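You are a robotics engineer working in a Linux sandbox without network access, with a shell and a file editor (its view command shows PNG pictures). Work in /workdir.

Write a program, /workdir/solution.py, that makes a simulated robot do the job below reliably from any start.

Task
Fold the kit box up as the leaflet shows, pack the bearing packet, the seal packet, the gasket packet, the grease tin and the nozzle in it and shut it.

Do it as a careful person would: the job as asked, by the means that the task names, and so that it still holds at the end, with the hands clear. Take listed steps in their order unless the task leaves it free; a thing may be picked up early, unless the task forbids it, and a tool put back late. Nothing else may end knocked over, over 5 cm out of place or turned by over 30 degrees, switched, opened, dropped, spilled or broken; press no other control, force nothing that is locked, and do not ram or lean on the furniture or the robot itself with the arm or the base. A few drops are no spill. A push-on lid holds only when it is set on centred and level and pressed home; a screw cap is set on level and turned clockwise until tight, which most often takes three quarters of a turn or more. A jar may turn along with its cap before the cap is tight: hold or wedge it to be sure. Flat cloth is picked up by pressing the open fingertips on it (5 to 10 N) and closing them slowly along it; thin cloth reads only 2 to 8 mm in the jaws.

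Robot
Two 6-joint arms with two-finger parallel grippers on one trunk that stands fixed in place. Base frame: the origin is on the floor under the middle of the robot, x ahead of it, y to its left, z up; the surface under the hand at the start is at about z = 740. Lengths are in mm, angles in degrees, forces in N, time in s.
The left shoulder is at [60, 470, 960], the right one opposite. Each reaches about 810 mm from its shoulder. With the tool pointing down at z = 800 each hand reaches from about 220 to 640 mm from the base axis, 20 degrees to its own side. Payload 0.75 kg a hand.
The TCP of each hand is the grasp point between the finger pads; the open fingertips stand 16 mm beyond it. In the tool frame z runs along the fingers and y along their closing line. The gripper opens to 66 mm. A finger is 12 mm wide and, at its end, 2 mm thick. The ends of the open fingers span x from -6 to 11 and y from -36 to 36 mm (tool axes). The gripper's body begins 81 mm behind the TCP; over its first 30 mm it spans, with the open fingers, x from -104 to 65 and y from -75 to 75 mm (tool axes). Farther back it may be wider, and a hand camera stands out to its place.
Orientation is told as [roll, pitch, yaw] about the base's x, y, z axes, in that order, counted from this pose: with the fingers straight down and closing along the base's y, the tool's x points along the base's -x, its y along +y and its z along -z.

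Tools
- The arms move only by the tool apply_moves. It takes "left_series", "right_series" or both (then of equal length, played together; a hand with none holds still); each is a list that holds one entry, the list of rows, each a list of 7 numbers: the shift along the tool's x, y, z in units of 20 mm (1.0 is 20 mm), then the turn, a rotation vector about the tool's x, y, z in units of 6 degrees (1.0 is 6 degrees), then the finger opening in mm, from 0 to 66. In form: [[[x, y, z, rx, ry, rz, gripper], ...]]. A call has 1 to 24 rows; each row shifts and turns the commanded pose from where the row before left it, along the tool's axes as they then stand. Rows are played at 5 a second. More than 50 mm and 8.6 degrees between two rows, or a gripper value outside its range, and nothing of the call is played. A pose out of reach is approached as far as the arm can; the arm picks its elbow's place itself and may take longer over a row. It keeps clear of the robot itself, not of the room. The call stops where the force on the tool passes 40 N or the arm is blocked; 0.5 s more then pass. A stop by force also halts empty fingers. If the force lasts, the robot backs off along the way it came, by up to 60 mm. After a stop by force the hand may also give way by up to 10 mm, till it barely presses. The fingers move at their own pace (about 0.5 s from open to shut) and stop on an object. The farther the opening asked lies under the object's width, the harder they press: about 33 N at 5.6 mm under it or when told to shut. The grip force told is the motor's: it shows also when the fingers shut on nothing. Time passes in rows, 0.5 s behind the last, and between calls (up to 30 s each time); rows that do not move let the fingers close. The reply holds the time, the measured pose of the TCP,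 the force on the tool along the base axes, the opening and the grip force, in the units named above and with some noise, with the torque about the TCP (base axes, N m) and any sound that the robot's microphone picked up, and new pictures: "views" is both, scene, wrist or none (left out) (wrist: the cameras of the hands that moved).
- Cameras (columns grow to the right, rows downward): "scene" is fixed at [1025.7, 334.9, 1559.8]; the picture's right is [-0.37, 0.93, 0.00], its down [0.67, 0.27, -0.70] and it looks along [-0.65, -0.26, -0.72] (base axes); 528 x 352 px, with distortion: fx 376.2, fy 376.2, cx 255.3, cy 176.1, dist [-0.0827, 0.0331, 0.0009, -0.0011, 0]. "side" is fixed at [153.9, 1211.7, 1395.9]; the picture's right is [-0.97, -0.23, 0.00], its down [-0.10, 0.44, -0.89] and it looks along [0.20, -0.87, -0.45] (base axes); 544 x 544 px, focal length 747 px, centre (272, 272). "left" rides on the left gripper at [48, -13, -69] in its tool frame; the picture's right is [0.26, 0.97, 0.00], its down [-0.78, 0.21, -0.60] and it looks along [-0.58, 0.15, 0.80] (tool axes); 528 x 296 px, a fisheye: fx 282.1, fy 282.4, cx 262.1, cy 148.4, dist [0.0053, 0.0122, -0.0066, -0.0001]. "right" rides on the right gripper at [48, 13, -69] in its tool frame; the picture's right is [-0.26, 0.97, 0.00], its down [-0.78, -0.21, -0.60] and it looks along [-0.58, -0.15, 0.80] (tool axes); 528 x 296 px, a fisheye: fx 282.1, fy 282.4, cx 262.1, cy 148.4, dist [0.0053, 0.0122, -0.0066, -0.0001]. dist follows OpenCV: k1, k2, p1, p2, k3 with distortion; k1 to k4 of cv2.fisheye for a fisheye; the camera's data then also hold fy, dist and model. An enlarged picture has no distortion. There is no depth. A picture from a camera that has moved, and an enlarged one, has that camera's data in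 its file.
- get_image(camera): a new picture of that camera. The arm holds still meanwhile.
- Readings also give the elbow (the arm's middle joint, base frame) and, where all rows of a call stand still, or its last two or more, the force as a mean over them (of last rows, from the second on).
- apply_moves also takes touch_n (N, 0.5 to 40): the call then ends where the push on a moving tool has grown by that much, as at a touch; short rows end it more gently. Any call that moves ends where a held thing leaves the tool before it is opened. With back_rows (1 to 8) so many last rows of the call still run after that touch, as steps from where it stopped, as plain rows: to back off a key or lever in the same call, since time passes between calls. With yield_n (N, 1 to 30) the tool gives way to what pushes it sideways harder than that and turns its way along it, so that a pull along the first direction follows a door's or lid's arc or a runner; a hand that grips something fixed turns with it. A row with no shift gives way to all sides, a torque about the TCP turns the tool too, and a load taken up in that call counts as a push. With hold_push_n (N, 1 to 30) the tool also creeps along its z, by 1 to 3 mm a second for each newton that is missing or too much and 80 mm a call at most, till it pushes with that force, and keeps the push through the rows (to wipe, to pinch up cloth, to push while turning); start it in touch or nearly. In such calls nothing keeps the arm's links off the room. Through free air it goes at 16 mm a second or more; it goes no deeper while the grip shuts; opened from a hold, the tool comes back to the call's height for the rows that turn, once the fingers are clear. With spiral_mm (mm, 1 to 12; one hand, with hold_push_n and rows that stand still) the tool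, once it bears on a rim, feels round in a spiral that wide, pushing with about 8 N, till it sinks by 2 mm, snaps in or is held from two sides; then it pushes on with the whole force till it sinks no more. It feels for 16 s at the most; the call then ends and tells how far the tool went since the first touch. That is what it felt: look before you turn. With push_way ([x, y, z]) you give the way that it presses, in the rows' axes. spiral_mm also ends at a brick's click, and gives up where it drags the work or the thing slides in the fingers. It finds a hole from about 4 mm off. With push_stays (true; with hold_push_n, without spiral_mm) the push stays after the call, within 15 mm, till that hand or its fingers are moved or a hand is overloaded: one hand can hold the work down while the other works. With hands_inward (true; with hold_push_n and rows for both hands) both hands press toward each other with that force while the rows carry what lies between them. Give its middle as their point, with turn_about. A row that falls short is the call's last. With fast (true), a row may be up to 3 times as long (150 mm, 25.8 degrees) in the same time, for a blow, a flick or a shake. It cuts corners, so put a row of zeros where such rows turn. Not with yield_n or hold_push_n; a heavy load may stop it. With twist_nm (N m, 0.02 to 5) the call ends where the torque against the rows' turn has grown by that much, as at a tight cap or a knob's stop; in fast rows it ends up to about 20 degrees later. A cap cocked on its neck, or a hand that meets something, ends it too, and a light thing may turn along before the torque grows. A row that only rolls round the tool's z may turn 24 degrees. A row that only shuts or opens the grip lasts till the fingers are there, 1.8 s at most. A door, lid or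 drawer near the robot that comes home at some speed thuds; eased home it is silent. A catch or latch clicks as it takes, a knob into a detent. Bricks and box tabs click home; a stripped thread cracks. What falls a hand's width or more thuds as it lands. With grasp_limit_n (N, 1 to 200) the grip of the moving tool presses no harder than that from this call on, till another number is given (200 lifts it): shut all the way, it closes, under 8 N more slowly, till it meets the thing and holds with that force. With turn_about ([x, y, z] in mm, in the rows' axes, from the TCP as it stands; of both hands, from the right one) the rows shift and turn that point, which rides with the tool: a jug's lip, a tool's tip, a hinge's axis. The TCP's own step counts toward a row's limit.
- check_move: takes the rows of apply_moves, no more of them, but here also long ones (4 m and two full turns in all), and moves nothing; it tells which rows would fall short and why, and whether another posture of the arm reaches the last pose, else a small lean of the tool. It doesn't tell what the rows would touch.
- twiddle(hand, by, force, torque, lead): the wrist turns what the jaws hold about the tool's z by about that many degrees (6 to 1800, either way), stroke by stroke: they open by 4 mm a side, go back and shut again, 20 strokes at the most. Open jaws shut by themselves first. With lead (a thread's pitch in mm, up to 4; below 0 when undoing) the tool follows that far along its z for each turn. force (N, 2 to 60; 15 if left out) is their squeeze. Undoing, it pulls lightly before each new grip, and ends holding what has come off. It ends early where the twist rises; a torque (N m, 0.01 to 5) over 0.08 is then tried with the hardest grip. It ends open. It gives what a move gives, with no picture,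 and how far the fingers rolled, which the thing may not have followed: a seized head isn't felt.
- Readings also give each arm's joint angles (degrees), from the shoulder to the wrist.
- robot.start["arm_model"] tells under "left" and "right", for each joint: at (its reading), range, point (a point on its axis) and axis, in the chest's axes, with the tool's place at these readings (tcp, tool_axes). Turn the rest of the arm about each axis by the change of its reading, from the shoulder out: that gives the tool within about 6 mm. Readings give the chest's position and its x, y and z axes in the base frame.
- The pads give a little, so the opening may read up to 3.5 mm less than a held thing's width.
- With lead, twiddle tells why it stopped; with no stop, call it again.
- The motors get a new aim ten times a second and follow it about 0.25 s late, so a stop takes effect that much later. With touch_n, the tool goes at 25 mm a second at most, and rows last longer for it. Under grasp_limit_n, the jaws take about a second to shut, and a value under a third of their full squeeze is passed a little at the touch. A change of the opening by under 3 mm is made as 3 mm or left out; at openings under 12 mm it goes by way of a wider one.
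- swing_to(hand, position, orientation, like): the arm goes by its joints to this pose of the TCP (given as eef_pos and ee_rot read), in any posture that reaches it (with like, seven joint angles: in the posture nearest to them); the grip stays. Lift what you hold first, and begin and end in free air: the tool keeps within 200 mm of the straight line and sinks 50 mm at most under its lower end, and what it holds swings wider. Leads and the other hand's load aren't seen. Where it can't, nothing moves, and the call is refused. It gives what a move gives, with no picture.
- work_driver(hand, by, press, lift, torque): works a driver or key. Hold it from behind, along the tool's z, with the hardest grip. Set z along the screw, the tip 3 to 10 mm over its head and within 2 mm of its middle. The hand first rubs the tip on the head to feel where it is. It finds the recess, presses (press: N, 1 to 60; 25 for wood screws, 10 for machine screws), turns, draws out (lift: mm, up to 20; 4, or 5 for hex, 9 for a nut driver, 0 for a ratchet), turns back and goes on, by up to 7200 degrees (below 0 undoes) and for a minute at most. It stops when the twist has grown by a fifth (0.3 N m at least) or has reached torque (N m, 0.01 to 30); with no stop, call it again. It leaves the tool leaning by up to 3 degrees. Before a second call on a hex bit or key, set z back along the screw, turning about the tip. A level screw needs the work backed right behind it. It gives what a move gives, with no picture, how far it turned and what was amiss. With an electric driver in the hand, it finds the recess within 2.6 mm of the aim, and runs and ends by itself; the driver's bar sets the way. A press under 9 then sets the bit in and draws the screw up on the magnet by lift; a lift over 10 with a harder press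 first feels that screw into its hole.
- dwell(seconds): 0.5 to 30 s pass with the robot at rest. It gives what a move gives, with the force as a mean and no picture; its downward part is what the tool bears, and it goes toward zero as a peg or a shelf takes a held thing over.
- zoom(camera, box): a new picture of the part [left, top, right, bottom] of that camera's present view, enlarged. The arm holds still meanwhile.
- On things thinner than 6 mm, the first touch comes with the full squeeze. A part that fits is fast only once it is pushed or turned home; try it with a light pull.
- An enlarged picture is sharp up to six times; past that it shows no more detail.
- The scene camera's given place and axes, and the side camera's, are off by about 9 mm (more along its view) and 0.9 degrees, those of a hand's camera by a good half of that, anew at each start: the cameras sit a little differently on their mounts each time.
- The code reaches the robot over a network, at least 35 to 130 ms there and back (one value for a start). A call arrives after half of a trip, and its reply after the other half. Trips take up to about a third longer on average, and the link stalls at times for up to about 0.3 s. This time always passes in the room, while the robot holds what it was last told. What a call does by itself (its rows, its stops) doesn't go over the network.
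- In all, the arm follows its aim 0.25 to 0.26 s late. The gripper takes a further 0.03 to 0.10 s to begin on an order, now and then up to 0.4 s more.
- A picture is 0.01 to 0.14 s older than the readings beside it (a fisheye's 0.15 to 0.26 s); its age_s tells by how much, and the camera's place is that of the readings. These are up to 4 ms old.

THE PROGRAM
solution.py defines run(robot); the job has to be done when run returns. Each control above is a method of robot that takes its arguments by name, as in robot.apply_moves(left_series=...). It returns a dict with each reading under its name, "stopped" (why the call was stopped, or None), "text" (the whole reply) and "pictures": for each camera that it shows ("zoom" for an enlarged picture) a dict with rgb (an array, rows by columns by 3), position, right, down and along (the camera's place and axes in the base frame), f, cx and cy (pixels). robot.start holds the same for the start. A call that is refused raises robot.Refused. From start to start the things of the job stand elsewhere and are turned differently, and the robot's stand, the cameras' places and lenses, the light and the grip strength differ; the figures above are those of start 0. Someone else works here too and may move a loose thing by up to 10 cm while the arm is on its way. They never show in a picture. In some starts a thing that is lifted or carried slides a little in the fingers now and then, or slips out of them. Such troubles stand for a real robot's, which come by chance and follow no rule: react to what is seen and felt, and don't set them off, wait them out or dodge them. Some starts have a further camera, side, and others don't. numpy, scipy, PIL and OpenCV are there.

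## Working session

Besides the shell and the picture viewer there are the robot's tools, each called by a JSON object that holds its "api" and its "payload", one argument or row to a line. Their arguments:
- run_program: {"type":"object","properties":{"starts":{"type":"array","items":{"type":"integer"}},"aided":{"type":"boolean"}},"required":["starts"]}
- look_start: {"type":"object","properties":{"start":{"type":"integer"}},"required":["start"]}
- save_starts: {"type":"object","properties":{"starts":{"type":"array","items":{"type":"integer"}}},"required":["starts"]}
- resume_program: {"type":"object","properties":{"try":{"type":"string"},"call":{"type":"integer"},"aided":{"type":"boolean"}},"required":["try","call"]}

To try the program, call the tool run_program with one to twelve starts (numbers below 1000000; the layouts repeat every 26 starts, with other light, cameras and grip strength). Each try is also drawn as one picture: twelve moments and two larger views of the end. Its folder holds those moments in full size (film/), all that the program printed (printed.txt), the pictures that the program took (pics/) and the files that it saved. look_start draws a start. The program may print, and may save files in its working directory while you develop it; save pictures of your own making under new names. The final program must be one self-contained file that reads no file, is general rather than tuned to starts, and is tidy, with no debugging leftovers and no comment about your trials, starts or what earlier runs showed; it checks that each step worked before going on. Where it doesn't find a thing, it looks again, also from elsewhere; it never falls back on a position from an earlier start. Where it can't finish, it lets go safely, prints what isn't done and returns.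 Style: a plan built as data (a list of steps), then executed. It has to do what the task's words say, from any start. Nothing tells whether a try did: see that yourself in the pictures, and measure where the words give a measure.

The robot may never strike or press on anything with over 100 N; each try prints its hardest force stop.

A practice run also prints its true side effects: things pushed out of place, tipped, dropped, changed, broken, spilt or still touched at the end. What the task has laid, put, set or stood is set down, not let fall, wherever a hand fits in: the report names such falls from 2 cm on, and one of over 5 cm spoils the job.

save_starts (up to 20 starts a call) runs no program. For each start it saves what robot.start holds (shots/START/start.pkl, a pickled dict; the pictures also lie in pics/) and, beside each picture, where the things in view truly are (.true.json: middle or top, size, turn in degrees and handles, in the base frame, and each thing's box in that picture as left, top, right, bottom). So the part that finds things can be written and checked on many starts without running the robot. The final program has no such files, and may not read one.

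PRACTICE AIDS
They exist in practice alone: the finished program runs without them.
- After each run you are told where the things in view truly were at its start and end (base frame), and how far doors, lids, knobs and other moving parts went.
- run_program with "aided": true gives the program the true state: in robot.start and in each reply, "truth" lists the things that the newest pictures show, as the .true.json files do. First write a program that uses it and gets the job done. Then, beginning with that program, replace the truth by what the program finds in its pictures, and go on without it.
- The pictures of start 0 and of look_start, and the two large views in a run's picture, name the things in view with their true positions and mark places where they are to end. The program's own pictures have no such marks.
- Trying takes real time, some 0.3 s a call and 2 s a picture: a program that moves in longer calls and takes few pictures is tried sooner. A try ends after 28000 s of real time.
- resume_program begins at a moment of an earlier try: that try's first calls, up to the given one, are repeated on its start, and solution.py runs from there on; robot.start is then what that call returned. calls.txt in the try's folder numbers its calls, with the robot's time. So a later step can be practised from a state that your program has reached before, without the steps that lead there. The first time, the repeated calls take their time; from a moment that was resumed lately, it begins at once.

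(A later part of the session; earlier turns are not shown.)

```bash
cd /workdir; cat dev/pack.py; cat tmp/lg.sh; ls runs | tail -40
```

```text
# ---------------------------------------------------------------- handling the parts

SURVEY = [(400, 330, 0), (620, 330, -10), (420, 480, 20), (400, 170, -20), (420, 480, -60)]
CARRY = 38.0
GENTLE = 8.0


def arm_for(job, part):
    return job.rig.left if part.place[1] > 0 else job.rig.right


def survey(job, arm):
    """Pictures of the bench on this arm's side, one after the other."""
    job.make_way(arm)
    for x, y, heading in SURVEY:
        job.rig.travel(arm, look_pose(arm, vec(x, y * arm.sign, BENCH_Z), 400, heading, -8), 66, rest=1)
        job.surveys.append(Survey(*job.rig.picture(arm), arm.fingers))
        yield job.surveys[-1]


def find_parts(job, *names):
    """Look over the bench for these parts, or for all, first with the arm on whose side they were."""
    parts = [job.parts[name] for name in names or job.parts]
    scores = dict.fromkeys(parts, 0.6)
    for arm in sorted(job.rig.arms, key=lambda arm: bool(names) and arm is not arm_for(job, parts[0])):
        for view in survey(job, arm):
            for part in parts:
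                score, place = view.find_part(part, vec(480, 320 * arm.sign), 280) if scores[part] < 0.88 else (0, None)
                if score > scores[part]:
                    scores[part], part.place = score, place
            if names and min(scores.values()) > 0.75:
                return
    log_parts(job, scores)  # dev
    if min(scores.values()) <= 0.6:
        raise Failed(f"the {min(scores, key=scores.get).name} isn't to be seen")


def hover_pose(grasp, back=75):
    return grasp.shifted(grasp.R @ vec(20, 0, -back))


def opening_for(part, width):
    return min(width + 12, 66) if part.floor else 66


def grasps(job, arm, part):
    """The ways to take a part, the most upright and easy first: the tool's pose and the part's width between the fingers."""
    found, others = [], job.obstacles(part)
    for heading, skew in ([(heading, 0) for heading in range(0, 360, 15)] if part.round else
                          [(heading, skew) for heading in range(0, 360, 90) for skew in (0, -12, 12, -24, 24)]):
        eye, width = turn(EZ, part.place[2] + heading + skew) @ EX, part.size[int(heading % 180 == 0)] + abs(skew) / 6
        for tilt in range(0, 55, 6):
            point = vec(*part.place[:2], BENCH_Z + part.floor + part.tips + tilt / 12) - eye * tilt / 12
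            grasp = placed(point, tool_axes(leaning(-eye, tilt), eye), TIP)
            strain = arm.strain([grasp, hover_pose(grasp), grasp.shifted(CARRY * EZ)])
            if strain < 1.02:
                cramped = max(8 - clearance(grasp, opening_for(part, width), others), 0)
                found.append((tilt + 3 * abs(skew) * width / 40 + 8 * max(strain, 0.5) + 8 * cramped + 5 * (eye @ arm.away(point) + 1),
                              grasp, width))
                break
    if not found:
        raise Failed(f"the {part.name} is out of reach")
    return [entry[1:] for entry in sorted(found, key=lambda entry: entry[0])]


def tilt_of(pose):
    return np.degrees(np.arccos(np.clip(-pose.R[2, 2], -1, 1)))


def holds(arm, width):
    return width - 9 < arm.width < width + 5 and arm.squeeze > 1.5


def come_to(job, arm, part, fits):
    """Bring the open hand over a part, looking at it on the way till it stays where it was seen. Gives the grasp and the width."""
    rig, looks = job.rig, 0
    for _ in range(8):
        choices = grasps(job, arm, part)
        grasp, width = next((choice for choice in choices if fits(*choice)), choices[0])
        if looks == 2:
            return grasp, width
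        if looks:
            rig.travel(arm, hover_pose(grasp, part.size[2] + 18), 66, rest=1)
        else:
            rig.travel(arm, hover_pose(grasp), 66, rest=1)
        score, place = Survey(*rig.picture(arm), arm.fingers).find_part(part, part.place, 24 if looks else 120)
        log_close(job, part, score, place)  # dev
        if score > 0.72:
            looks, part.place = (looks + 1) * (np.linalg.norm(place[:2] - part.place[:2]) < 20), place
        elif looks:
            looks = 0
        else:
            find_parts(job, part.name)
            if arm_for(job, part) is not arm:
                break
    raise Failed(f"the {part.name} isn't where it was")


def take(job, arm, part, fits=lambda grasp, width: True):
    """Take a part by its sides; a grasp that 'fits' is preferred. Gives the tool's pose on it and the width held."""
    rig = job.rig
    job.make_way(arm)
    if part.floor:
        grasp, width = grasps(job, arm, part)[0]
        rig.travel(arm, grasp.shifted(HOVER * EZ), opening_for(part, width))
    else:
        grasp, width = come_to(job, arm, part, fits)
    along, depth = grasp.R[:, 2], (part.size[2] - part.tips) / -grasp.R[2, 2]
    rig.move(arm, grasp.shifted(-(depth + 10) * along), pace=12)
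    rig.settle(arm)
    rig.move(arm, grasp, pace=6, rest=2)
    log("   down", part.name, (arm.pose().p - grasp.p).round(1))  # dev
    if arm.pose().p[2] > grasp.p[2] + 8:
        raise Failed(f"a finger has come down on the {part.name}")
    rig.settle(arm, 1.2)
    grasp = arm.pose()
    rig.move(arm, arm.target(), 0, rest=3, grasp_limit_n=GENTLE)
    log("   took", part.name, width, arm.width, arm.squeeze, "tilt", round(tilt_of(grasp)))  # dev
    if not holds(arm, width):
        raise Failed(f"the {part.name} isn't between the fingers")
    return grasp, width


def carrying_way(job, arm, part, grasp, goal, vias):
    """Poses that take a held part to over 'goal' by way of level points, no higher than what it passes asks."""
    corners = np.array([grasp.p[:2], *vias, goal.p[:2]])
    lengths = np.r_[0, np.cumsum(np.linalg.norm(np.diff(corners, axis=0), axis=1))] + 1e-6 * np.arange(len(corners))
    spin = (turn_of(goal.R @ grasp.R.T), turn_of(goal.R @ grasp.R.T) * (1 - 360 / (np.linalg.norm(turn_of(goal.R @ grasp.R.T)) + 1e-6)))
    others, radius, ways = job.obstacles(part), np.linalg.norm(part.shape[:, :2], axis=1).max(), []
    for rotation in spin:
        way, heights = [], []
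        for share in np.linspace(0, 1, int(max(lengths[-1] / 15, np.linalg.norm(rotation) / 6)) + 2):
            spot = [np.interp(share * lengths[-1], lengths, corners[:, k]) for k in (0, 1)]
            pose = Pose(np.r_[spot, grasp.p[2]], turn_by(rotation * share) @ grasp.R)
            under = others[np.linalg.norm(others[:, :2] - spot, axis=1) < radius + 12, 2] - BENCH_Z + 10
            height = max([CARRY, *under])
            while clearance(pose.shifted(height * EZ), arm.width, others) < 8 and height < 200:
                height += 5
            way.append(pose)
            heights.append(height)
        heights = ndimage.maximum_filter1d(heights, 3)
        heights = np.minimum(np.maximum.accumulate(heights), np.maximum.accumulate(heights[::-1])[::-1])
        ways.append([within_reach(arm, pose.shifted(height * EZ)) for pose, height in zip(way, heights)])
    return min(ways, key=lambda way: max(arm.strain(way), 1.05) + len(way) / 1000)


def within_reach(arm, pose):
    """The pose, tipped outward about the fingertips as far as the reach asks."""
    poses = [pose.about(pose(TIP), np.cross(arm.away(pose.p), EZ), tilt) for tilt in range(0, 21, 2)]
    return next((each for each in poses if arm.strain([each]) < 0.9), pose)


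def carry(job, arm, part, grasp, width, goal, vias=()):
    """Take a held part to where the tool's pose is 'goal', set it down and let go; if the way is blocked, put it back."""
    rig, way, goal = job.rig, [grasp] + carrying_way(job, arm, part, grasp, goal, vias), within_reach(arm, goal)
    log("   carry", len(way), "top", round(max(pose.p[2] for pose in way) - grasp.p[2]), "tilt", round(tilt_of(goal)))  # dev
    trouble, rig.carrying, part.lifted = None, True, True
    try:
        rig.move(arm, way[1:], pace=16)
        rig.settle(arm, 1.2)
    except Failed as stop:
        trouble, goal = stop, grasp
    finally:
        rig.carrying = False
    if not holds(arm, width):
        part.place[:2], part.floor, part.fallen = arm.pose().p[:2], 0.0, True
        raise Failed(f"the {part.name} has slipped from the fingers")
    if trouble:
        passed = int(np.argmin([np.linalg.norm(pose.p - arm.pose().p) for pose in way]))
        rig.move(arm, way[max(passed, 1):0:-1], pace=16)
    part.place = np.r_[(goal * grasp.inverse())(vec(*part.place[:2], BENCH_Z))[:2], part.place[2] + turn_of(goal.R @ grasp.R.T)[2]]
    rig.move(arm, goal.shifted(10 * EZ), pace=10)
    rig.settle(arm, 1.5)
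    rig.move(arm, goal, pace=4, rest=1)
    log("   set", part.name, (arm.pose().p - goal.p).round(1), arm.width, arm.squeeze)  # dev
    part.fallen = not holds(arm, width)
    rig.move(arm, arm.target(), min(width + 9, 66), rest=3)
    rig.move(arm, arm.target().shifted(-(part.size[2] + 40) * arm.target().R[:, 2]), pace=10)
    if trouble:
        raise trouble


def in_the_way(job, spot, margin=0.0):
    """Whether a part that stands here would be in the way of the box or of the hands that fold it."""
    point = vec(*spot[:2], BENCH_Z)
    x, y, _ = np.abs(Box(job.home).base().inverse()(point) + (0, 30, 0)) - margin
    if (x < 215 and y < 318) or (x < 130 and y < 375 and Box(job.home).base().inverse()(point)[1] < 0):
        return True
    outline = np.array(both_halves(sum(OUTLINE, [])), "f4")
    return any(cv2.pointPolygonTest(outline, tuple(box.base().inverse()(point)[:2]), True) > -55 - margin for box in way_home(job))


def free_spot(job, arm, part):
    """The nearest place for a part that is on bare bench, out of the way, in easy reach and apart from the others."""
    spots = [vec(x, y * arm.sign) for x in range(340, 581, 15) for y in range(300, 541, 15)]
    others = [other.place[:2] for other in job.parts.values() if other is not part]
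    for apart in (95, 75):
        for spot in sorted(spots, key=lambda spot: np.linalg.norm(spot - part.place[:2])):
            if (np.linalg.norm(spot - arm.shoulder[:2]) < 530 and min(np.linalg.norm(spot - other) for other in others) > apart
                    and not in_the_way(job, spot, 12)
                    and max(view.from_above(spot, 44, 4.0, 0, "bench")[0].mean() for view in job.surveys) > 0.93):
                return spot
    raise Failed(f"there is no free place for the {part.name}")


def set_aside(job, part):
    """Move a part to a free place."""
    arm = arm_for(job, part)
    free_spot(job, arm, part)
    grasp, width = take(job, arm, part)
    point, spot = vec(*part.place[:2], BENCH_Z), vec(*free_spot(job, arm, part), BENCH_Z)
    goals = [grasp.about(point, EZ, degrees).shifted(spot - point) for degrees in range(-90, 91, 10)]
    if tilt_of(grasp) < 4:
        goal = min(goals, key=lambda goal: max(arm.strain([goal]), 0.6) + (goal.R[:, 0] @ arm.away(spot)) / 10)
    else:
        goal = min(goals, key=lambda goal: max(arm.strain([goal]), 0.8) + np.linalg.norm(goal.minus(grasp)[3:]) / 200)
    carry(job, arm, part, grasp, width, goal)


def clear_bench(job):
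    """Move the parts that are in the way of the folding."""
    for _ in range(3):
        moving = [part for part in job.parts.values() if in_the_way(job, part.place)]
        if not moving:
            return
        for part in sorted(moving, key=lambda part: -abs(part.place[1])):
            set_aside(job, part)
        find_parts(job)
    raise Failed("the parts stay in the way")


def slot_of(job, part):
    return job.box.at(part.slot[0], part.slot[1] * job.box.flip, CARD)


def seen_in_box(job, arm, part, over=None):
    """Look from close above where the part was last, and at the whole box: whether the part stands inside. Notes its place."""
    box, shots = job.box, []
    if np.all(np.abs(box.base().inverse()(vec(*part.place[:2], BENCH_Z))[:2]) < 80):
        job.make_way(arm)
        job.rig.travel(arm, over or hover_pose(grasps(job, arm, part)[0][0]), 66, rest=2)
        shots.append((*job.rig.picture(arm), arm.fingers))
    shots += job.look(arm, 0)
    found = [Survey(*shot).find_part(part, box.at(0, 0), 80, CARD) for shot in shots]
    log("   scores", *[round(float(score), 2) for score, _ in found])  # dev
    for score, place in sorted(found, key=lambda entry: -entry[0]):
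        if score > 0.3 and score + 0.2 * (not part.fallen and np.linalg.norm(place[:2] - part.place[:2]) < 20) > 0.5:
            others = [np.linalg.norm(other.place[:2] - place[:2]) for other in job.parts.values() if other is not part and other.floor]
            if min(others, default=99) > 28 and np.all(np.abs(box.base().inverse()(vec(*place[:2], BENCH_Z))[:2]) < (68, 60)):
                log_close(job, part, score, place)  # dev
                part.place, part.floor = place, CARD
                return True
    return False


def pack(job, name):
    """Set a part down in its place in the box, and see that it stands there."""
    part, box = job.parts[name], job.box
    if part.lifted and job.retrying and seen_in_box(job, job.fore, part):
        arm = job.fore
        grasp, width = grasps(job, arm, part)[0]
        if not part.fallen or clearance(grasp, opening_for(part, width), job.obstacles(part)) < -1:
            return
    else:
        arm, part.floor = arm_for(job, part), 0.0
        if tilt_of(grasps(job, arm, part)[0][0]) > 7:
            set_aside(job, part)
    grasp, width = take(job, arm, part, lambda grasp, width: tilt_of(grasp) < 7 and width == part.size[1])
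    point, slot = vec(*part.place[:2], BENCH_Z + part.floor), slot_of(job, part)
    eye = box.way(0, arm.sign * box.flip) if part.round else box.way(-1, 0)
    spin = np.degrees(np.arctan2(eye[1], eye[0]) - np.arctan2(grasp.R[1, 0], grasp.R[0, 0]))
    x, y, _ = box.base().inverse()(point)
    vias = [box.at(150, via)[:2] for via, needed in ((-360, y < -200 and x < 145), (-110, y < -130)) if needed]
    carry(job, arm, part, grasp, width, grasp.about(point, EZ, spin).shifted(slot - point), vias)
    if not seen_in_box(job, arm, part, arm.target()):
        raise Failed(f"the {name} isn't in the box")
#!/bin/bash
# lg.sh run_start from to [drop-regex of angle names] : compact log
sed -n "/^== $2 /,/^== $3 /p" /workdir/runs/$1/log.txt | grep -v "slide miss" | sed -E "s/ (${4:-FBE|NBE})=[-0-9\/!na]*//g; s/ e \[[^]]*\]//; s/hand out of reach, approached as far as the arm can//; s/: the force on the tool passed its limit at//; s/\(the readings.*//; s/; the commanded pose.*//; s/fold the wall top and the inner wall down till the tabs click/lock/; s/\[ +/[/g; s/ +/ /g" | cut -c1-${W:-160}
057_start15
057_start17
057_start2
057_start24
057_start5
058_start0
058_start1
058_start10
058_start15
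058_start2
058_start5
059_start1
060_start1
061_start0
061_start1
061_start10
061_start15
061_start2
061_start5
062_start1
062_start10
062_start17
062_start24
062_start7
063_start11
063_start12
063_start13
063_start3
063_start4
063_start6
063_start8
063_start9
064_start11
064_start14
064_start16
064_start18
064_start19
064_start3
064_start6
064_start8
```

```bash
cd /workdir; for s in 3 14 18; do echo "#### $s"; W=170 tmp/lg.sh 064_start$s 24 26 | head -60; done
```

```text
#### 3
== 24 @962 1695s shut the lid
970 ~ half [400 3 -4] FFE=90 Fw=92 FW=91 IW=94 LID=54 FL=60 NFE=90 Nw=88 WT=86 | l [25 75 52] e[3 -3 1] w0.0 g0.0 r [-22 17 121] e[1 -2 -1] w0.0 g25.9
976 ~ tucked [412 22 -7] FFE=91 Fw=92 FW=91 IW=94 LID=68 FL=70 NFE=91 Nw=88 WT=85 | l [26 67 73] e[17 29 -12] w0.0 g0.1 r [-19 0 100] e[16 -10 0] w0.0 g26.2
978 ~ entered [410 20 -8] FFE=91 Fw=92 FW=91 IW=94 LID=67 FL=75 NFE=91 Nw=88 WT=86 | l [26 75 52] e[17 26 -4] w0.0 g0.1 r [-19 13 89] e[15 -7 21] w0.0 g25.3
984 ~ tucked [413 20 -8] FFE=90 Fw=92 FW=91 IW=94 LID=68 FL=66 NFE=90 Nw=88 WT=85 | l [25 67 73] e[18 30 -12] w0.0 g0.0 r [-16 -2 99] e[20 -13 -1] w0.0 g25.2
 !! 985 stopped in row 8 (right hand) 40 N 
TROUBLE 985 shut the lid - stopped in row 8 (right hand) 40 N 
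1000 look l [329 160 -25] 0.36 WIDE WT=87/80! IW=92/99! BW=49/41! LID=48/34!
TROUBLE 1000 shut the lid - the box can't be made out []
1009 look l [337 179 -26] 0.42 WIDE WT=87/80! IW=92/99! BW=42/41 LID=48/34!
TROUBLE 1009 shut the lid - the box can't be made out []
1018 look l [339 181 -26] 0.39 WIDE WT=87/80! IW=92/99! BW=45/41 LID=44/34!
TROUBLE 1018 shut the lid - the box can't be made out []
END @1020 1908s cpu 153
#### 14
== 24 @1126 1949s shut the lid
1134 ~ half [398 4 -3] FFE=90 Fw=90 FW=91 IW=94 LID=54 FL=60 NFE=90 Nw=90 WT=86 | l [25 76 51] e[2 -2 0] w0.0 g25.4 r [-20 19 122] e[3 -2 0] w0.0 g0.0
1138 ~ tucked [398 -1 -5] FFE=90 Fw=90 FW=89 IW=94 LID=73 FL=87 NFE=90 Nw=90 WT=86 | l [23 68 84] e[3 2 -1] w0.0 g25.6 r [-22 38 100] e[2 1 1] w0.0 g0.0
1140 ~ entered [398 0 -6] FFE=90 Fw=89 FW=89 IW=94 LID=74 FL=89 NFE=90 Nw=90 WT=86 | l [21 78 56] e[3 5 0] w0.0 g25.2 r [-21 50 86] e[4 5 19] w0.0 g0.5
1144 ~ tucked [398 -3 -8] FFE=90 Fw=89 FW=89 IW=94 LID=74 FL=84 NFE=90 Nw=89 WT=85 | l [19 69 85] e[2 3 -1] w0.0 g25.6 r [-25 39 100] e[2 1 1] w0.0 g0.6
1146 ~ entered [398 -2 -10] FFE=90 FW=89 IW=94 LID=75 FL=85 NFE=90 NS=89 Nw=89 WT=85 | l [16 81 54] e[2 7 -2] w0.0 g25.8 r [-25 51 85] e[4 5 18] w0.0 g0.9
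1150 ~ tucked [397 -7 -12] FFE=90 Fw=89 FW=89 IW=94 LID=74 FL=84 NFE=90 Nw=89 WT=85 | l [14 70 84] e[2 2 -2] w0.0 g25.4 r [-27 43 101] e[1 2 2] w0.0 g0.2
1152 ~ entered [396 -8 -12] FFE=90 FW=89 IW=94 LID=85 FL=60 NFE=90 NS=89 Nw=89 WT=85 | l [12 82 55] e[1 3 -1] w0.0 g25.9 r [-27 53 72] e[2 3 4] w0.0 g0.0
1157 ~ home [396 -9 -12] FFE=90 FW=90 IW=94 LID=92 FL=-18 NFE=90 NS=89 Nw=89 WT=85 | l [3 131 90] e[-1 5 -2] w0.0 g25.7 r [-28 55 52] e[2 1 2] w0.0 g0.1
1167 look l [398 -11 -12] 0.73 WIDE BW=48/50 LID=55/53 FL=66/-3!
 lid 0.1 0.0
1173 look r [396 -11 -12] 0.72 BW=47/50 LID=57/53 FL=66/-3!
1183 ~ wall up [396 -10 -12] BW=90 FFE=90 FW=90 IW=94 LID=68 FL=-3 Nw=89 WT=87 | l [23 75 50] e[4 -1 -1] w0.0 g0.0 r [-26 -54 63] e[-1 2 0] w0.0 g0.3
1185 ~ half [396 -10 -12] FFE=90 Fw=89 FW=90 IW=94 LID=68 FL=-3 NFE=90 Nw=89 WT=87 | l [23 75 50] e[4 -1 -1] w0.0 g0.1 r [-25 26 112] e[1 1 1] w0.0 g0.0
1189 ~ tucked [389 -14 -13] FFE=90 FW=90 IW=94 LID=84 FL=-14 NFE=90 NS=89 Nw=89 WT=85 | l [22 64 83] e[-2 0 -2] w0.0 g1.0 r [-20 39 102] e[1 3 2] w0.0 g0.1
1191 ~ entered [386 -18 -13] FFE=90 FW=89 IW=94 LID=86 FL=-34 NFE=90 NS=89 Nw=89 WT=85 | l [22 74 55] e[-4 -2 -1] w0.0 g0.1 r [-19 54 73] e[0 4 5] w0.0 g0.1
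1196 ~ home [395 40 -13] FFE=90 FW=89 IW=94 LID=93 FL=-52 NFE=90 NS=89 Nw=88 WT=85 | l [22 65 81] e[-8 3 -11] w0.0 g0.0 r [-16 6 68] e[-3 12 17] w0.0 g0.0
1206 look l [296 27 -26] 0.72 WIDE WT=87/76! IW=92/103! BW=40/40 LID=45/43 FL=66/-5! Nw=91/84!
 lid 0.03 -2.0
 !! 1216 right : row 2 (row 2: the arm would meet the robot's body; short by 8
1217 look r [294 28 -26] 0.7 WIDE WT=87/76! IW=92/103! BW=39/40 LID=45/43 FL=66/-5! Nw=91/84!
 !! 1229 right : row 2 (row 2: joint 6 at its end (1 is at the shoulder); shor
 !! 1230 right : row 1 (row 1: joint 6 at its end (1 is at the shoulder); shor
1231 ~ wall up [297 28 -26] FFE=90 FS=89 FW=91 IW=103 LID=43 FL=-5 NFE=91 Nw=84 WT=76 | l [20 74 52] e[3 -2 1] w0.0 g0.1 r [-26 -171 107] e[0 0 0] w0.0 g18.4
1234 ~ half [345 93 -39] FFE=90 FS=89 FW=90 IW=99 LID=62 FL=-5 NFE=90 Nw=84 WT=80 | l [6 0 38] e[2 2 -13] w0.0 g0.1 r [-28 -61 111] e[1 1 0] w0.0 g18.4
1239 ~ tucked [352 101 -41] BW=64 FS=89 Fw=88 LID=62 FL=-31 Nw=84 WT=80 | l [11 -32 88] e[3 -1 2] w0.0 g0.0 r [-28 -63 107] e[0 6 8] w0.0 g18.5
1241 ~ entered [361 114 -42] BW=65 FS=89 Fw=88 LID=62 FL=-17 Nw=84 WT=80 | l [12 -29 58] e[4 9 2] w0.0 g0.1 r [-30 -62 104] e[-3 14 36] w0.0 g17.7
1247 ~ tucked [364 123 -41] BW=54 FS=89 Fw=88 LID=58 FL=-7 Nw=84 WT=80 | l [18 -56 85] e[4 2 0] w0.0 g0.1 r [-23 -89 100] e[0 3 1] w0.0 g18.5
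1249 ~ entered [373 132 -43] BW=53 FS=89 Fw=88 LID=68 NS=89 Nw=84 WT=80 | l [16 -50 56] e[3 11 0] w0.0 g0.1 r [-24 -91 79] e[-2 6 11] w0.0 g18.0
1255 ~ tucked [374 135 -42] BW=51 FS=89 Fw=88 LID=56 FL=-7 NS=89 Nw=84 | l [22 -73 86] e[6 3 0] w0.0 g0.1 r [-20 -105 100] e[0 4 1] w0.0 g18.2
1257 ~ entered [374 135 -42] BW=56 FS=89 Fw=88 LID=62 NS=89 Nw=84 WT=80 | l [16 -57 55] e[2 9 -2] w0.0 g0.0 r [-22 -96 72] e[1 4 4] w0.0 g18.4
1262 ~ home [382 144 -42] BW=51 Fw=88 LID=57 FL=-6 NS=89 Nw=84 WT=80 | l [1 -33 93] e[0 0 1] w0.0 g0.0 r [-17 -124 27] e[7 -14 -23] w0.0 g18.2
1274 look l [379 144 -43] 0.61 WIDE WT=87/80! IW=92/99! BW=51/52 LID=94/57! FL=66/7! Nw=91/84!
 lid 0.07 13.0
1280 look r [380 146 -42] 0.75 WT=87/80! IW=92/99! BW=49/52 LID=61/57 FL=66/7! Nw=91/84!
TROUBLE 1280 shut the lid - the lid isn't shut []
1287 look l [381 144 -42] 0.72 WT=87/80! IW=92/99! FL=66/7! Nw=91/84!
1292 look l [382 145 -42] 0.73 WT=87/80! IW=92/99! BW=50/52 LID=61/57 FL=66/7! Nw=91/84!
 lid 0.08 13.0
1298 look r [381 146 -42] 0.76 WT=87/80! IW=92/99! BW=49/52 LID=62/57 FL=66/7! Nw=91/84!
TROUBLE 1305 shut the lid - the right hand can't reach [262. 47. 809.] ['lower_lid:1789', 'reach_behind:1702', 'move:343']
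1316 look l [382 143 -43] 0.75 WT=87/80! IW=92/99! BW=48/52 LID=63/57 FL=66/7! Nw=91/84!
1321 look l [383 144 -43] 0.74 WT=87/80! IW=92/99! BW=50/52 LID=61/57 FL=66/7! Nw=91/84!
 lid 0.07 13.0
1327 look r [382 145 -43] 0.75 WT=87/80! IW=92/99! BW=48/52 LID=62/57 FL=66/7! Nw=91/84!
TROUBLE 1333 shut the lid - the right hand can't reach [262. 47. 809.] ['lower_lid:1789', 'reach_behind:1702', 'move:343']
1344 look l [384 143 -43] 0.75 WT=87/80! IW=92/99! BW=49/52 LID=62/57 FL=66/7! Nw=91/84!
1349 look l [384 143 -43] 0.74 WT=87/80! IW=92/99! BW=50/52 LID=61/57 FL=66/7! Nw=91/84!
 lid 0.08 13.0
1355 look r [383 144 -43] 0.74 WT=87/80! IW=92/99! BW=49/52 LID=61/57 FL=66/7! Nw=91/84!
TROUBLE 1361 shut the lid - the right hand can't reach [263. 47. 809.] ['lower_lid:1789', 'reach_behind:1702', 'move:343']
END @1367 2616s cpu 229
#### 18
== 24 @1190 2072s shut the lid
1198 ~ half [392 5 -3] FFE=90 Fw=91 FW=91 IW=95 LID=55 FL=63 NFE=90 Nw=87 WT=85 | l [22 76 50] e[1 -3 -1] w0.0 g0.0 r [-22 20 120] e[1 0 -2] w0.0 g0.0
1204 ~ tucked [407 22 -5] FFE=91 Fw=91 FW=91 IW=95 LID=68 FL=72 NFE=91 Nw=87 WT=84 | l [21 69 69] e[15 27 -16] w0.0 g0.0 r [-21 6 99] e[17 -8 0] w0.0 g0.2
1206 ~ entered [393 40 -2] FFE=90 FS=89 Fw=91 FW=89 IW=95 LID=70 FL=140 Nw=87 WT=84 | l [19 36 45] e[-4 3 -11] w0.0 g0.1 r [-21 17 85] e[2 9 18] w0.0 g0.0
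1210 ~ tucked [378 4 -18] FFE=90 Fw=91 FW=89 IW=95 LID=74 FL=99 NFE=90 Nw=87 WT=84 | l [22 65 85] e[2 -1 0] w0.0 g0.1 r [-19 34 97] e[-1 2 -2] w0.0 g0.5
1212 ~ entered [378 4 -18] FFE=90 FW=89 IW=95 LID=86 FL=91 NFE=90 NS=89 Nw=87 WT=84 | l [15 72 55] e[-1 -3 -1] w0.0 g0.1 r [-20 42 68] e[1 2 1] w0.0 g0.0
1217 ~ home [378 2 -18] FFE=90 FW=89 IW=95 LID=95 FL=85 NFE=90 NS=90 Nw=88 WT=84 | l [3 120 90] e[-1 0 -2] w0.0 g0.0 r [-23 42 45] e[-1 -2 -6] w0.0 g0.1
1225 look l [378 1 -18] 0.82 BW=81/88! LID=98/95 FL=67/85!
 lid 0.81 -3.0
== 25 @1226 2161s take the hands clear
END @1228 2163s cpu 101
```

```bash
cd /workdir; ls runs/064_start3/pics | tail -32; cat tmp/mont.py; grep -n "^97[0-9]\|^96[0-9]" runs/064_start3/calls.txt | cut -c1-200; ls runs/064_start3
```

```text
902_left.json
902_left.png
923_left.json
923_left.png
925_left.json
925_left.png
928_left.json
928_left.png
931_left.json
931_left.png
933_left.json
933_left.png
954_left.json
954_left.png
956_left.json
956_left.png
960_left.json
960_left.png
964_right.json
964_right.png
966_right.json
966_right.png
988_right.json
988_right.png
990_right.json
990_right.png
993_right.json
993_right.png
997_right.json
997_right.png
999_right.json
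999_right.png
import sys,cv2,numpy as np
out=sys.argv[1]; nc=int(sys.argv[2]); sc=float(sys.argv[3]); fs=sys.argv[4:]
ims=[]
for f in fs:
    im=cv2.imread(f)
    if sc<0: im=im[::-1,::-1].copy()
    im=cv2.resize(im,None,fx=abs(sc),fy=abs(sc),interpolation=cv2.INTER_AREA if abs(sc)<1 else cv2.INTER_CUBIC)
    cv2.putText(im,f.split('/')[-1][:-4],(3,12),0,0.45,(0,255,255),1)
    ims.append(im)
H=max(i.shape[0] for i in ims);W=max(i.shape[1] for i in ims)
nr=(len(ims)+nc-1)//nc
M=np.zeros((nr*H,nc*W,3),np.uint8)
for k,im in enumerate(ims):
    M[k//nc*H:k//nc*H+im.shape[0],k%nc*W:k%nc*W+im.shape[1]]=im
cv2.imwrite(out,M)
960:960 2103.4 s apply_moves
961:961 2103.6 s get_image
962:962 2105.2 s dwell
963:963 2109.6 s apply_moves
964:964 2116.8 s apply_moves
965:965 2118.5 s apply_moves
966:966 2120.5 s apply_moves
967:967 2126.3 s apply_moves
968:968 2128.3 s apply_moves
969:969 2133.0 s apply_moves
970:970 2133.1 s get_image
971:971 2135.4 s apply_moves
972:972 2136.6 s apply_moves
973:973 2139.4 s apply_moves
974:974 2140.7 s apply_moves
975:975 2141.9 s apply_moves
976:976 2142.1 s get_image
977:977 2144.3 s apply_moves
978:978 2144.5 s get_image
979:979 2145.7 s apply_moves
calls.txt
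ck10.pkl
ck11.pkl
ck12.pkl
ck13.pkl
ck14.pkl
ck15.pkl
ck16.pkl
ck17.pkl
ck18.pkl
ck19.pkl
ck2.pkl
ck20.pkl
ck21.pkl
ck22.pkl
ck23.pkl
ck24.pkl
ck3.pkl
ck4.pkl
ck5.pkl
ck6.pkl
ck7.pkl
ck8.pkl
ck9.pkl
film
film.png
log.txt
pics
printed.txt
shots.pkl
solution.py
```

```bash
cd /workdir; ls runs/064_start3/pics | grep png | tr '\n' ' ' | cut -c1-1500; ls runs/064_start3/film; ls runs/064_start18/pics | grep scene | tr '\n' ' '
```

```text
000_left.png 000_right.png 000_scene.png 000_side.png 003_scene.png 004_side.png 007_left.png 009_left.png 012_left.png 014_left.png 017_left.png 020_left.png 024_right.png 027_right.png 029_right.png 032_right.png 034_right.png 038_right.png 043_left.png 046_left.png 048_left.png 051_left.png 055_left.png 059_right.png 062_right.png 064_right.png 067_right.png 071_right.png 075_right.png 077_right.png 1021_right.png 1023_right.png 1026_right.png 102_left.png 1035_scene.png 1041_scene.png 1043_scene.png 1049_scene.png 104_left.png 1060_left.png 1063_left.png 1065_left.png 1069_left.png 1072_left.png 1074_left.png 1078_left.png 1082_left.png 1084_left.png 125_left.png 127_left.png 129_left.png 132_left.png 135_left.png 139_right.png 141_right.png 143_right.png 146_right.png 149_right.png 167_left.png 170_left.png 187_left.png 191_left.png 204_left.png 208_left.png 223_left.png 226_left.png 238_left.png 241_left.png 254_left.png 257_left.png 269_left.png 273_left.png 294_left.png 297_left.png 315_left.png 318_left.png 332_left.png 335_left.png 350_left.png 353_left.png 368_left.png 371_left.png 385_left.png 388_left.png 402_left.png 405_left.png 431_left.png 434_left.png 451_left.png 454_left.png 478_right.png 481_right.png 499_right.png 502_right.png 518_left.png 521_left.png 536_left.png 539_left.png 551_left.png 554_left.png 565_scene.png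 570_left.png 573_left.png 590_scene.png 597_left.png 600_left.png 612_left.png 615_left.png 627_scene.png 630_scene.png 632_scene.png 636_
00_0s.png
01_81s.png
02_217s.png
03_433s.png
04_738s.png
05_1135s.png
06_1313s.png
07_1528s.png
08_1755s.png
09_1985s.png
10_2144s.png
11_2307s.png
000_scene.json 000_scene.png 003_scene.json 003_scene.png 1076_scene.json 1076_scene.png 1089_scene.json 1089_scene.png 1264_scene.json 1264_scene.png 1270_scene.json 1270_scene.png 1272_scene.json 1272_scene.png 1276_scene.json 1276_scene.png 1278_scene.json 1278_scene.png 1283_scene.json 1283_scene.png 641_scene.json 641_scene.png 667_scene.json 667_scene.png 686_scene.json 686_scene.png 689_scene.json 689_scene.png 691_scene.json 691_scene.png 695_scene.json 695_scene.png 698_scene.json 698_scene.png 702_scene.json 702_scene.png 704_scene.json 704_scene.png 706_scene.json 706_scene.png 710_scene.json 710_scene.png 712_scene.json 712_scene.png 714_scene.json 714_scene.png 716_scene.json 716_scene.png 718_scene.json 718_scene.png 722_scene.json 722_scene.png 757_scene.json 757_scene.png 760_scene.json 760_scene.png 762_scene.json 762_scene.png 764_scene.json 764_scene.png 767_scene.json 767_scene.png 771_scene.json 771_scene.png 773_scene.json 773_scene.png 775_scene.json 775_scene.png 778_scene.json 778_scene.png 782_scene.json 782_scene.png 784_scene.json 784_scene.png 788_scene.json 788_scene.png 790_scene.json 790_scene.png 794_scene.json 794_scene.png 813_scene.json 813_scene.png 816_scene.json 816_scene.png 818_scene.json 818_scene.png 822_scene.json 822_scene.png 826_scene.json 826_scene.png 829_scene.json 829_scene.png 834_scene.json 834_scene.png 852_scene.json 852_scene.png 857_scene.json 857_scene.png 
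```

```bash
cd /workdir; ls runs/064_start3/pics | grep "^10[0-9][0-9]_.*png" | tr '\n' ' '; python3 - <<'E'
import cv2,numpy as np
ims=[]
for n in ('1035','1041','1043','1049'):
    im=cv2.imread(f'runs/064_start3/pics/{n}_scene.png'); print(im.shape)
    ims.append(cv2.resize(im[40:240,110:370],None,fx=2.6,fy=2.6,interpolation=cv2.INTER_CUBIC))
cv2.imwrite('tmp/o.png',np.vstack([np.hstack(ims[:2]),np.hstack(ims[2:])]))
E
```

```text
1021_right.png 1023_right.png 1026_right.png 1035_scene.png 1041_scene.png 1043_scene.png 1049_scene.png 1060_left.png 1063_left.png 1065_left.png 1069_left.png 1072_left.png 1074_left.png 1078_left.png 1082_left.png 1084_left.png (352, 528, 3)
(352, 528, 3)
(352, 528, 3)
(352, 528, 3)
```

View /workdir/tmp/o.png

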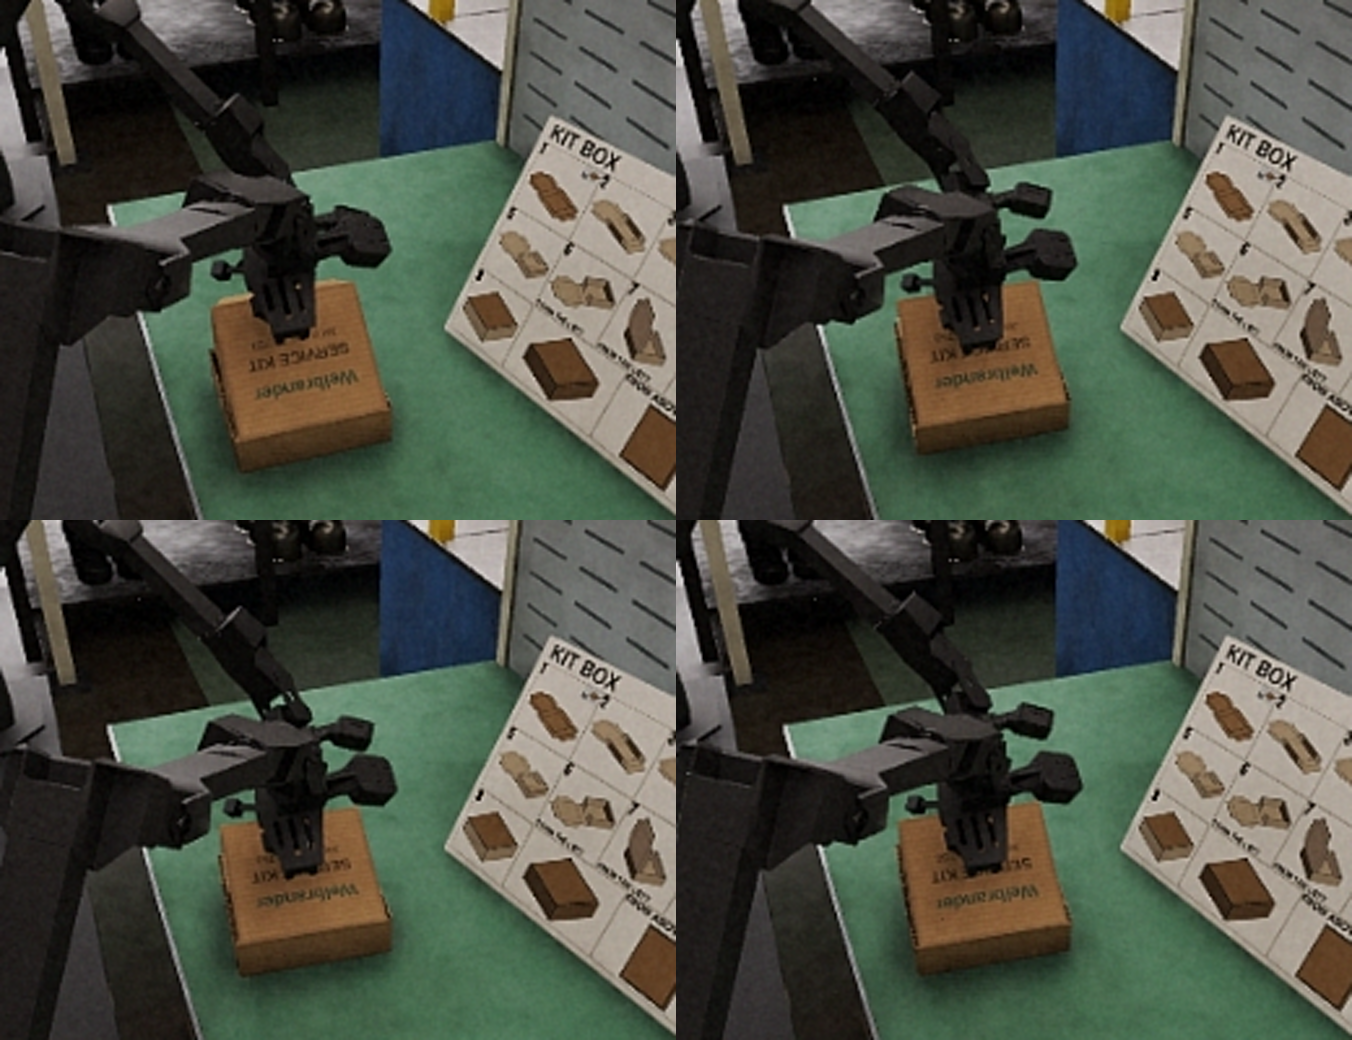

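```bash
cd /workdir; sed -n '/^def shut_lid/,$p;/^def lower_lid/,/^def shut_lid/p' tmp/dev_063/fold.py; for s in 063_start{3,4,6,11,12,13} 064_start{8,11,16}; do echo "#### $s"; W=150 tmp/lg.sh $s 24 26 'FBE|NBE|FFE|NFE|FW|IW|WT|NS|FS' | sed -E 's/ w[0-9.]+ g[0-9.]+//g' | head -6; done
```

```text
def lower_lid(job):
    """Bring the lid down from behind till the wings are in, while the other hand keeps the box from sliding."""
    rig, box, aft = job.rig, job.box, job.aft
    wall, lid = box.angles["back wall"], box.angles["lid"]
    if lid < 35:
        reach_behind(job, behind_lid(box, wall, lid))
        push_lid(job, (wall, lid), (88, max(lid, 10)), (88, 58), rest=1)
    else:
        way = [on_lid(box, angle, 0, -6, 35) for angle in np.linspace(wall - 8, 92, 9)]
        reach_behind(job, way[0].shifted(5 * EZ))
        rig.move(aft, way, push=box.way(0, 1.5), rest=1)
        rig.move(aft, [on_lid(box, 90, 64, back, 35) for back in (2, 15, 45)] + [behind_lid(box, 88, 66)], pace=7, rest=1)


def tuck_flap(job):
    """Bend the lid's flap back with one hand and lower the lid with the other, till the flap's edge is behind the front wall."""
    rig, box, fore, aft = job.rig, job.box, job.fore, job.aft

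    def pose(lid, flap, down):
        point = box.frames({"back wall": 88, "lid": lid - 2.3, "lid flap": flap})["lid flap"](vec(20, -282.6 - down, 0))
        return stand_pose(box, box.base().inverse()(point), -1, 52)

    rig.move(fore, [fore.eased(), stand_pose(box, (20, 102, 74), -1, 52), stand_pose(box, (20, 102, 92), -1, 52)])
    push_lid(job, (88, 64), (88, 72.5), rest=1)
    if aft.pose().p[2] > aft.target().p[2] + 14:
        raise Failed("the wings don't go in")
    rig.move(fore, [pose(72.5, flap, 27) for flap in np.linspace(box.angles["lid flap"] - 12, 112, 6)], pace=8, rest=1)
    trace(job, "tucked")  # dev
    way = np.linspace((72.5, 112, 27), (83, 108, 19), 7)[1:]
    rig.play({fore: rig.line(fore, [pose(*stage) for stage in way]), aft: rig.line(aft, [behind_lid(box, 88, stage[0]) for stage in way])}, rest=1)
    trace(job, "entered")  # dev
    rig.move(fore, stand_pose(box, (20, 120, 92), -1, 52))
    if aft.pose().p[2] > aft.target().p[2] + 14:
        raise Failed("the flap doesn't go in")


def shut_lid(job):
def shut_lid(job):
    """Lower the lid, tuck its flap in and press it home; see that it stays shut with the hands clear."""
    rig, box, fore, aft = job.rig, job.box, job.fore, job.aft
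    gap = look_at_lid(job) if job.retrying else 90
    for presses in range(3):
        if gap <= 1 + presses:
            return
        job.make_way(fore)
        job.expect(SHUT, SPRUNG, RAISED)
        if gap == 90:
            hold_down(rig, {fore: stand_pose(box, (20, 77, 51), -1, 52)}, 6)
            lower_lid(job)
            trace(job, "half")  # dev
            tuck_flap(job)
        else:
            rig.travel(aft, behind_lid(box, 88, 72), 0)
        for push in ((0, 0, -3), (0, 0, -8), (0, -3.5, -12)):
            rig.move(aft, behind_lid(box, 89, 91, -2), pace=4, push=box.way(*push), rest=2)
        trace(job, "home")  # dev
        rig.move(aft, [aft.eased(), aft.eased().shifted(20 * EZ)], pace=3)
        lift_off(rig, aft)
        gap = look_at_lid(job)
    if gap > 3:
        raise Failed("the lid isn't shut")
#### 063_start3
== 24 @1141 3031s shut the lid
1149 ~ half [398 -1 -4] Fw=88 LID=54 FL=62 Nw=87 | l [24 75 52] e[1 -2 1] r [-21 18 123] e[1 -2 1]
1153 ~ tucked [399 -2 -5] Fw=88 LID=73 FL=95 Nw=87 | l [25 69 79] e[4 6 0] r [-22 37 95] e[2 1 1]
1155 ~ entered [399 -2 -5] Fw=88 LID=75 FL=95 Nw=87 | l [23 74 59] e[3 5 -1] r [-22 45 83] e[2 3 11]
1160 ~ home [404 8 -5] LID=80 FL=89 Nw=87 | l [16 113 92] e[0 2 0] r [-22 41 81] e[7 7 31]
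1168 look l [410 16 -5] 0.76 BW=98/49! LID=80/44!
#### 063_start4
== 24 @1235 3277s shut the lid
1243 ~ half [400 1 -2] Fw=93 LID=54 FL=68 Nw=87 | l [24 78 51] e[2 -1 0] r [-19 20 123] e[4 -1 1]
1247 ~ tucked [400 1 -2] Fw=93 LID=70 FL=98 Nw=87 | l [26 70 80] e[4 7 1] r [-19 36 96] e[5 1 2]
1249 ~ entered [400 1 -2] LID=81 FL=94 Nw=87 | l [23 73 58] e[2 4 -2] r [-19 43 75] e[5 1 3]
1254 ~ home [400 0 -2] LID=95 FL=85 Nw=88 | l [21 123 92] e[0 0 0] r [-21 43 46] e[2 -3 -4]
1262 look l [401 0 -2] 0.98 BW=85/88 LID=94/95 FL=75/85!
#### 063_start6
== 24 @1107 2809s shut the lid
1115 ~ half [398 -2 -1] Fw=90 LID=55 FL=65 Nw=90 | l [24 78 51] e[2 -2 0] r [-23 19 120] e[1 -2 -2]
1119 ~ tucked [398 -4 -1] Fw=90 LID=76 FL=91 Nw=90 | l [28 70 78] e[6 5 -1] r [-24 39 92] e[0 1 -2]
1121 ~ entered [399 -3 -2] Fw=90 LID=75 FL=95 Nw=90 | l [24 75 58] e[4 5 -2] r [-24 46 83] e[1 3 11]
1126 ~ home [404 7 -3] LID=80 FL=88 Nw=90 | l [12 116 89] e[0 2 -3] r [-24 43 82] e[6 7 31]
1134 look l [410 12 -3] 0.76 BW=99/48! LID=80/44!
#### 063_start11
== 24 @999 2577s shut the lid
1007 ~ half [396 2 -3] Fw=86 LID=53 FL=62 Nw=90 | l [22 75 52] e[1 -3 1] r [-22 19 125] e[2 0 3]
1011 ~ tucked [397 -2 -4] Fw=87 LID=74 FL=89 Nw=90 | l [23 70 78] e[5 3 -1] r [-25 39 97] e[1 1 3]
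1013 ~ entered [397 -2 -4] Fw=87 LID=74 FL=92 Nw=90 | l [21 75 58] e[3 3 -2] r [-25 48 85] e[2 3 13]
1018 ~ home [402 9 -4] LID=77 FL=87 Nw=90 | l [11 115 91] e[-1 1 -1] r [-24 46 85] e[7 10 34]
1026 look l [412 20 -5] 0.85 BW=46/48 LID=45/44
#### 063_start12
== 24 @1259 3127s shut the lid
1269 ~ half [399 -2 -4] Fw=87 LID=54 FL=66 Nw=87 | l [26 78 51] e[5 1 0] r [-22 18 123] e[2 -2 1]
1273 ~ tucked [400 -5 -5] Fw=87 LID=72 FL=90 Nw=87 | l [25 70 82] e[6 5 3] r [-24 36 95] e[2 -1 1]
1275 ~ entered [400 -4 -6] LID=74 FL=92 Nw=87 | l [21 75 61] e[3 5 1] r [-24 44 84] e[3 2 12]
1280 ~ home [405 6 -5] LID=80 FL=84 Nw=87 | l [13 113 92] e[-1 1 0] r [-23 42 82] e[7 7 32]
1288 look l [411 12 -6] 0.82 BW=47/49 LID=46/44
#### 063_start13
== 24 @975 2577s shut the lid
983 ~ half [391 -3 -5] Fw=86 LID=54 FL=64 Nw=90 | l [20 77 51] e[1 -1 0] r [-22 18 122] e[2 -2 0]
987 ~ tucked [391 -5 -5] Fw=87 LID=74 FL=96 Nw=90 | l [23 69 78] e[4 4 -1] r [-23 38 95] e[2 1 1]
989 ~ entered [391 -5 -5] LID=83 FL=91 Nw=90 | l [19 73 57] e[-1 3 -3] r [-23 44 75] e[2 1 3]
994 ~ home [391 -5 -5] LID=95 FL=85 Nw=90 | l [16 125 89] e[-3 1 -3] r [-26 43 44] e[-1 -3 -6]
1002 look l [393 -7 -5] 0.93 BW=86/88 LID=97/95 FL=72/85!
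#### 064_start8
== 24 @995 1752s shut the lid
1003 ~ half [387 -3 -3] Fw=89 LID=54 FL=66 Nw=90 | l [22 76 51] e[1 -2 0] r [-23 19 123] e[1 -1 1]
1009 ~ tucked [400 10 -3] LID=69 FL=72 Nw=90 | l [22 69 71] e[13 23 -14] r [-24 12 103] e[13 -8 3]
1011 ~ entered [398 9 -4] Fw=89 LID=68 FL=78 Nw=90 | l [23 76 51] e[13 20 -5] r [-23 25 90] e[12 -5 22]
1017 ~ tucked [401 13 -5] LID=68 FL=69 Nw=90 | l [22 69 70] e[16 28 -15] r [-23 7 100] e[15 -8 1]
1019 ~ entered [398 12 -6] LID=68 FL=73 Nw=90 | l [23 75 51] e[15 24 -5] r [-22 17 89] e[14 -8 21]
#### 064_start11
== 24 @1108 1842s shut the lid
1116 ~ half [398 1 -3] Fw=89 LID=54 FL=68 Nw=88 | l [24 76 51] e[4 -2 0] r [-22 22 123] e[2 2 1]
1122 ~ tucked [411 15 -3] Fw=89 LID=69 FL=75 Nw=88 | l [23 69 71] e[14 25 -14] r [-21 11 101] e[16 -7 2]
1124 ~ entered [407 12 -4] LID=73 FL=94 Nw=88 | l [25 74 53] e[14 18 -3] r [-19 27 81] e[15 -3 14]
1130 ~ tucked [395 10 -12] Fw=89 LID=74 FL=94 Nw=88 | l [25 67 75] e[8 17 -10] r [-17 22 101] e[7 2 2]
1132 ~ entered [383 5 -13] Fw=89 LID=75 FL=96 Nw=88 | l [27 74 52] e[2 7 -4] r [-15 41 82] e[0 4 14]
#### 064_start16
== 24 @1047 1774s shut the lid
1055 ~ half [387 3 -2] Fw=96 LID=54 FL=60 Nw=87 | l [23 76 51] e[1 -2 0] r [-23 21 122] e[1 0 0]
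1061 ~ tucked [403 24 -6] Fw=96 LID=69 FL=70 Nw=87 | l [21 68 73] e[17 29 -12] r [-22 3 101] e[18 -6 2]
1063 ~ entered [398 20 -6] Fw=96 LID=67 FL=77 Nw=87 | l [22 76 50] e[15 25 -6] r [-20 18 90] e[16 -5 22]
1069 ~ tucked [401 28 -13] Fw=95 LID=67 FL=71 Nw=87 | l [20 68 73] e[18 35 -12] r [-21 -5 99] e[17 -6 0]
1071 ~ entered [394 26 -14] Fw=95 LID=66 FL=78 Nw=87 | l [21 75 50] e[15 31 -6] r [-19 9 89] e[14 -4 21]
```

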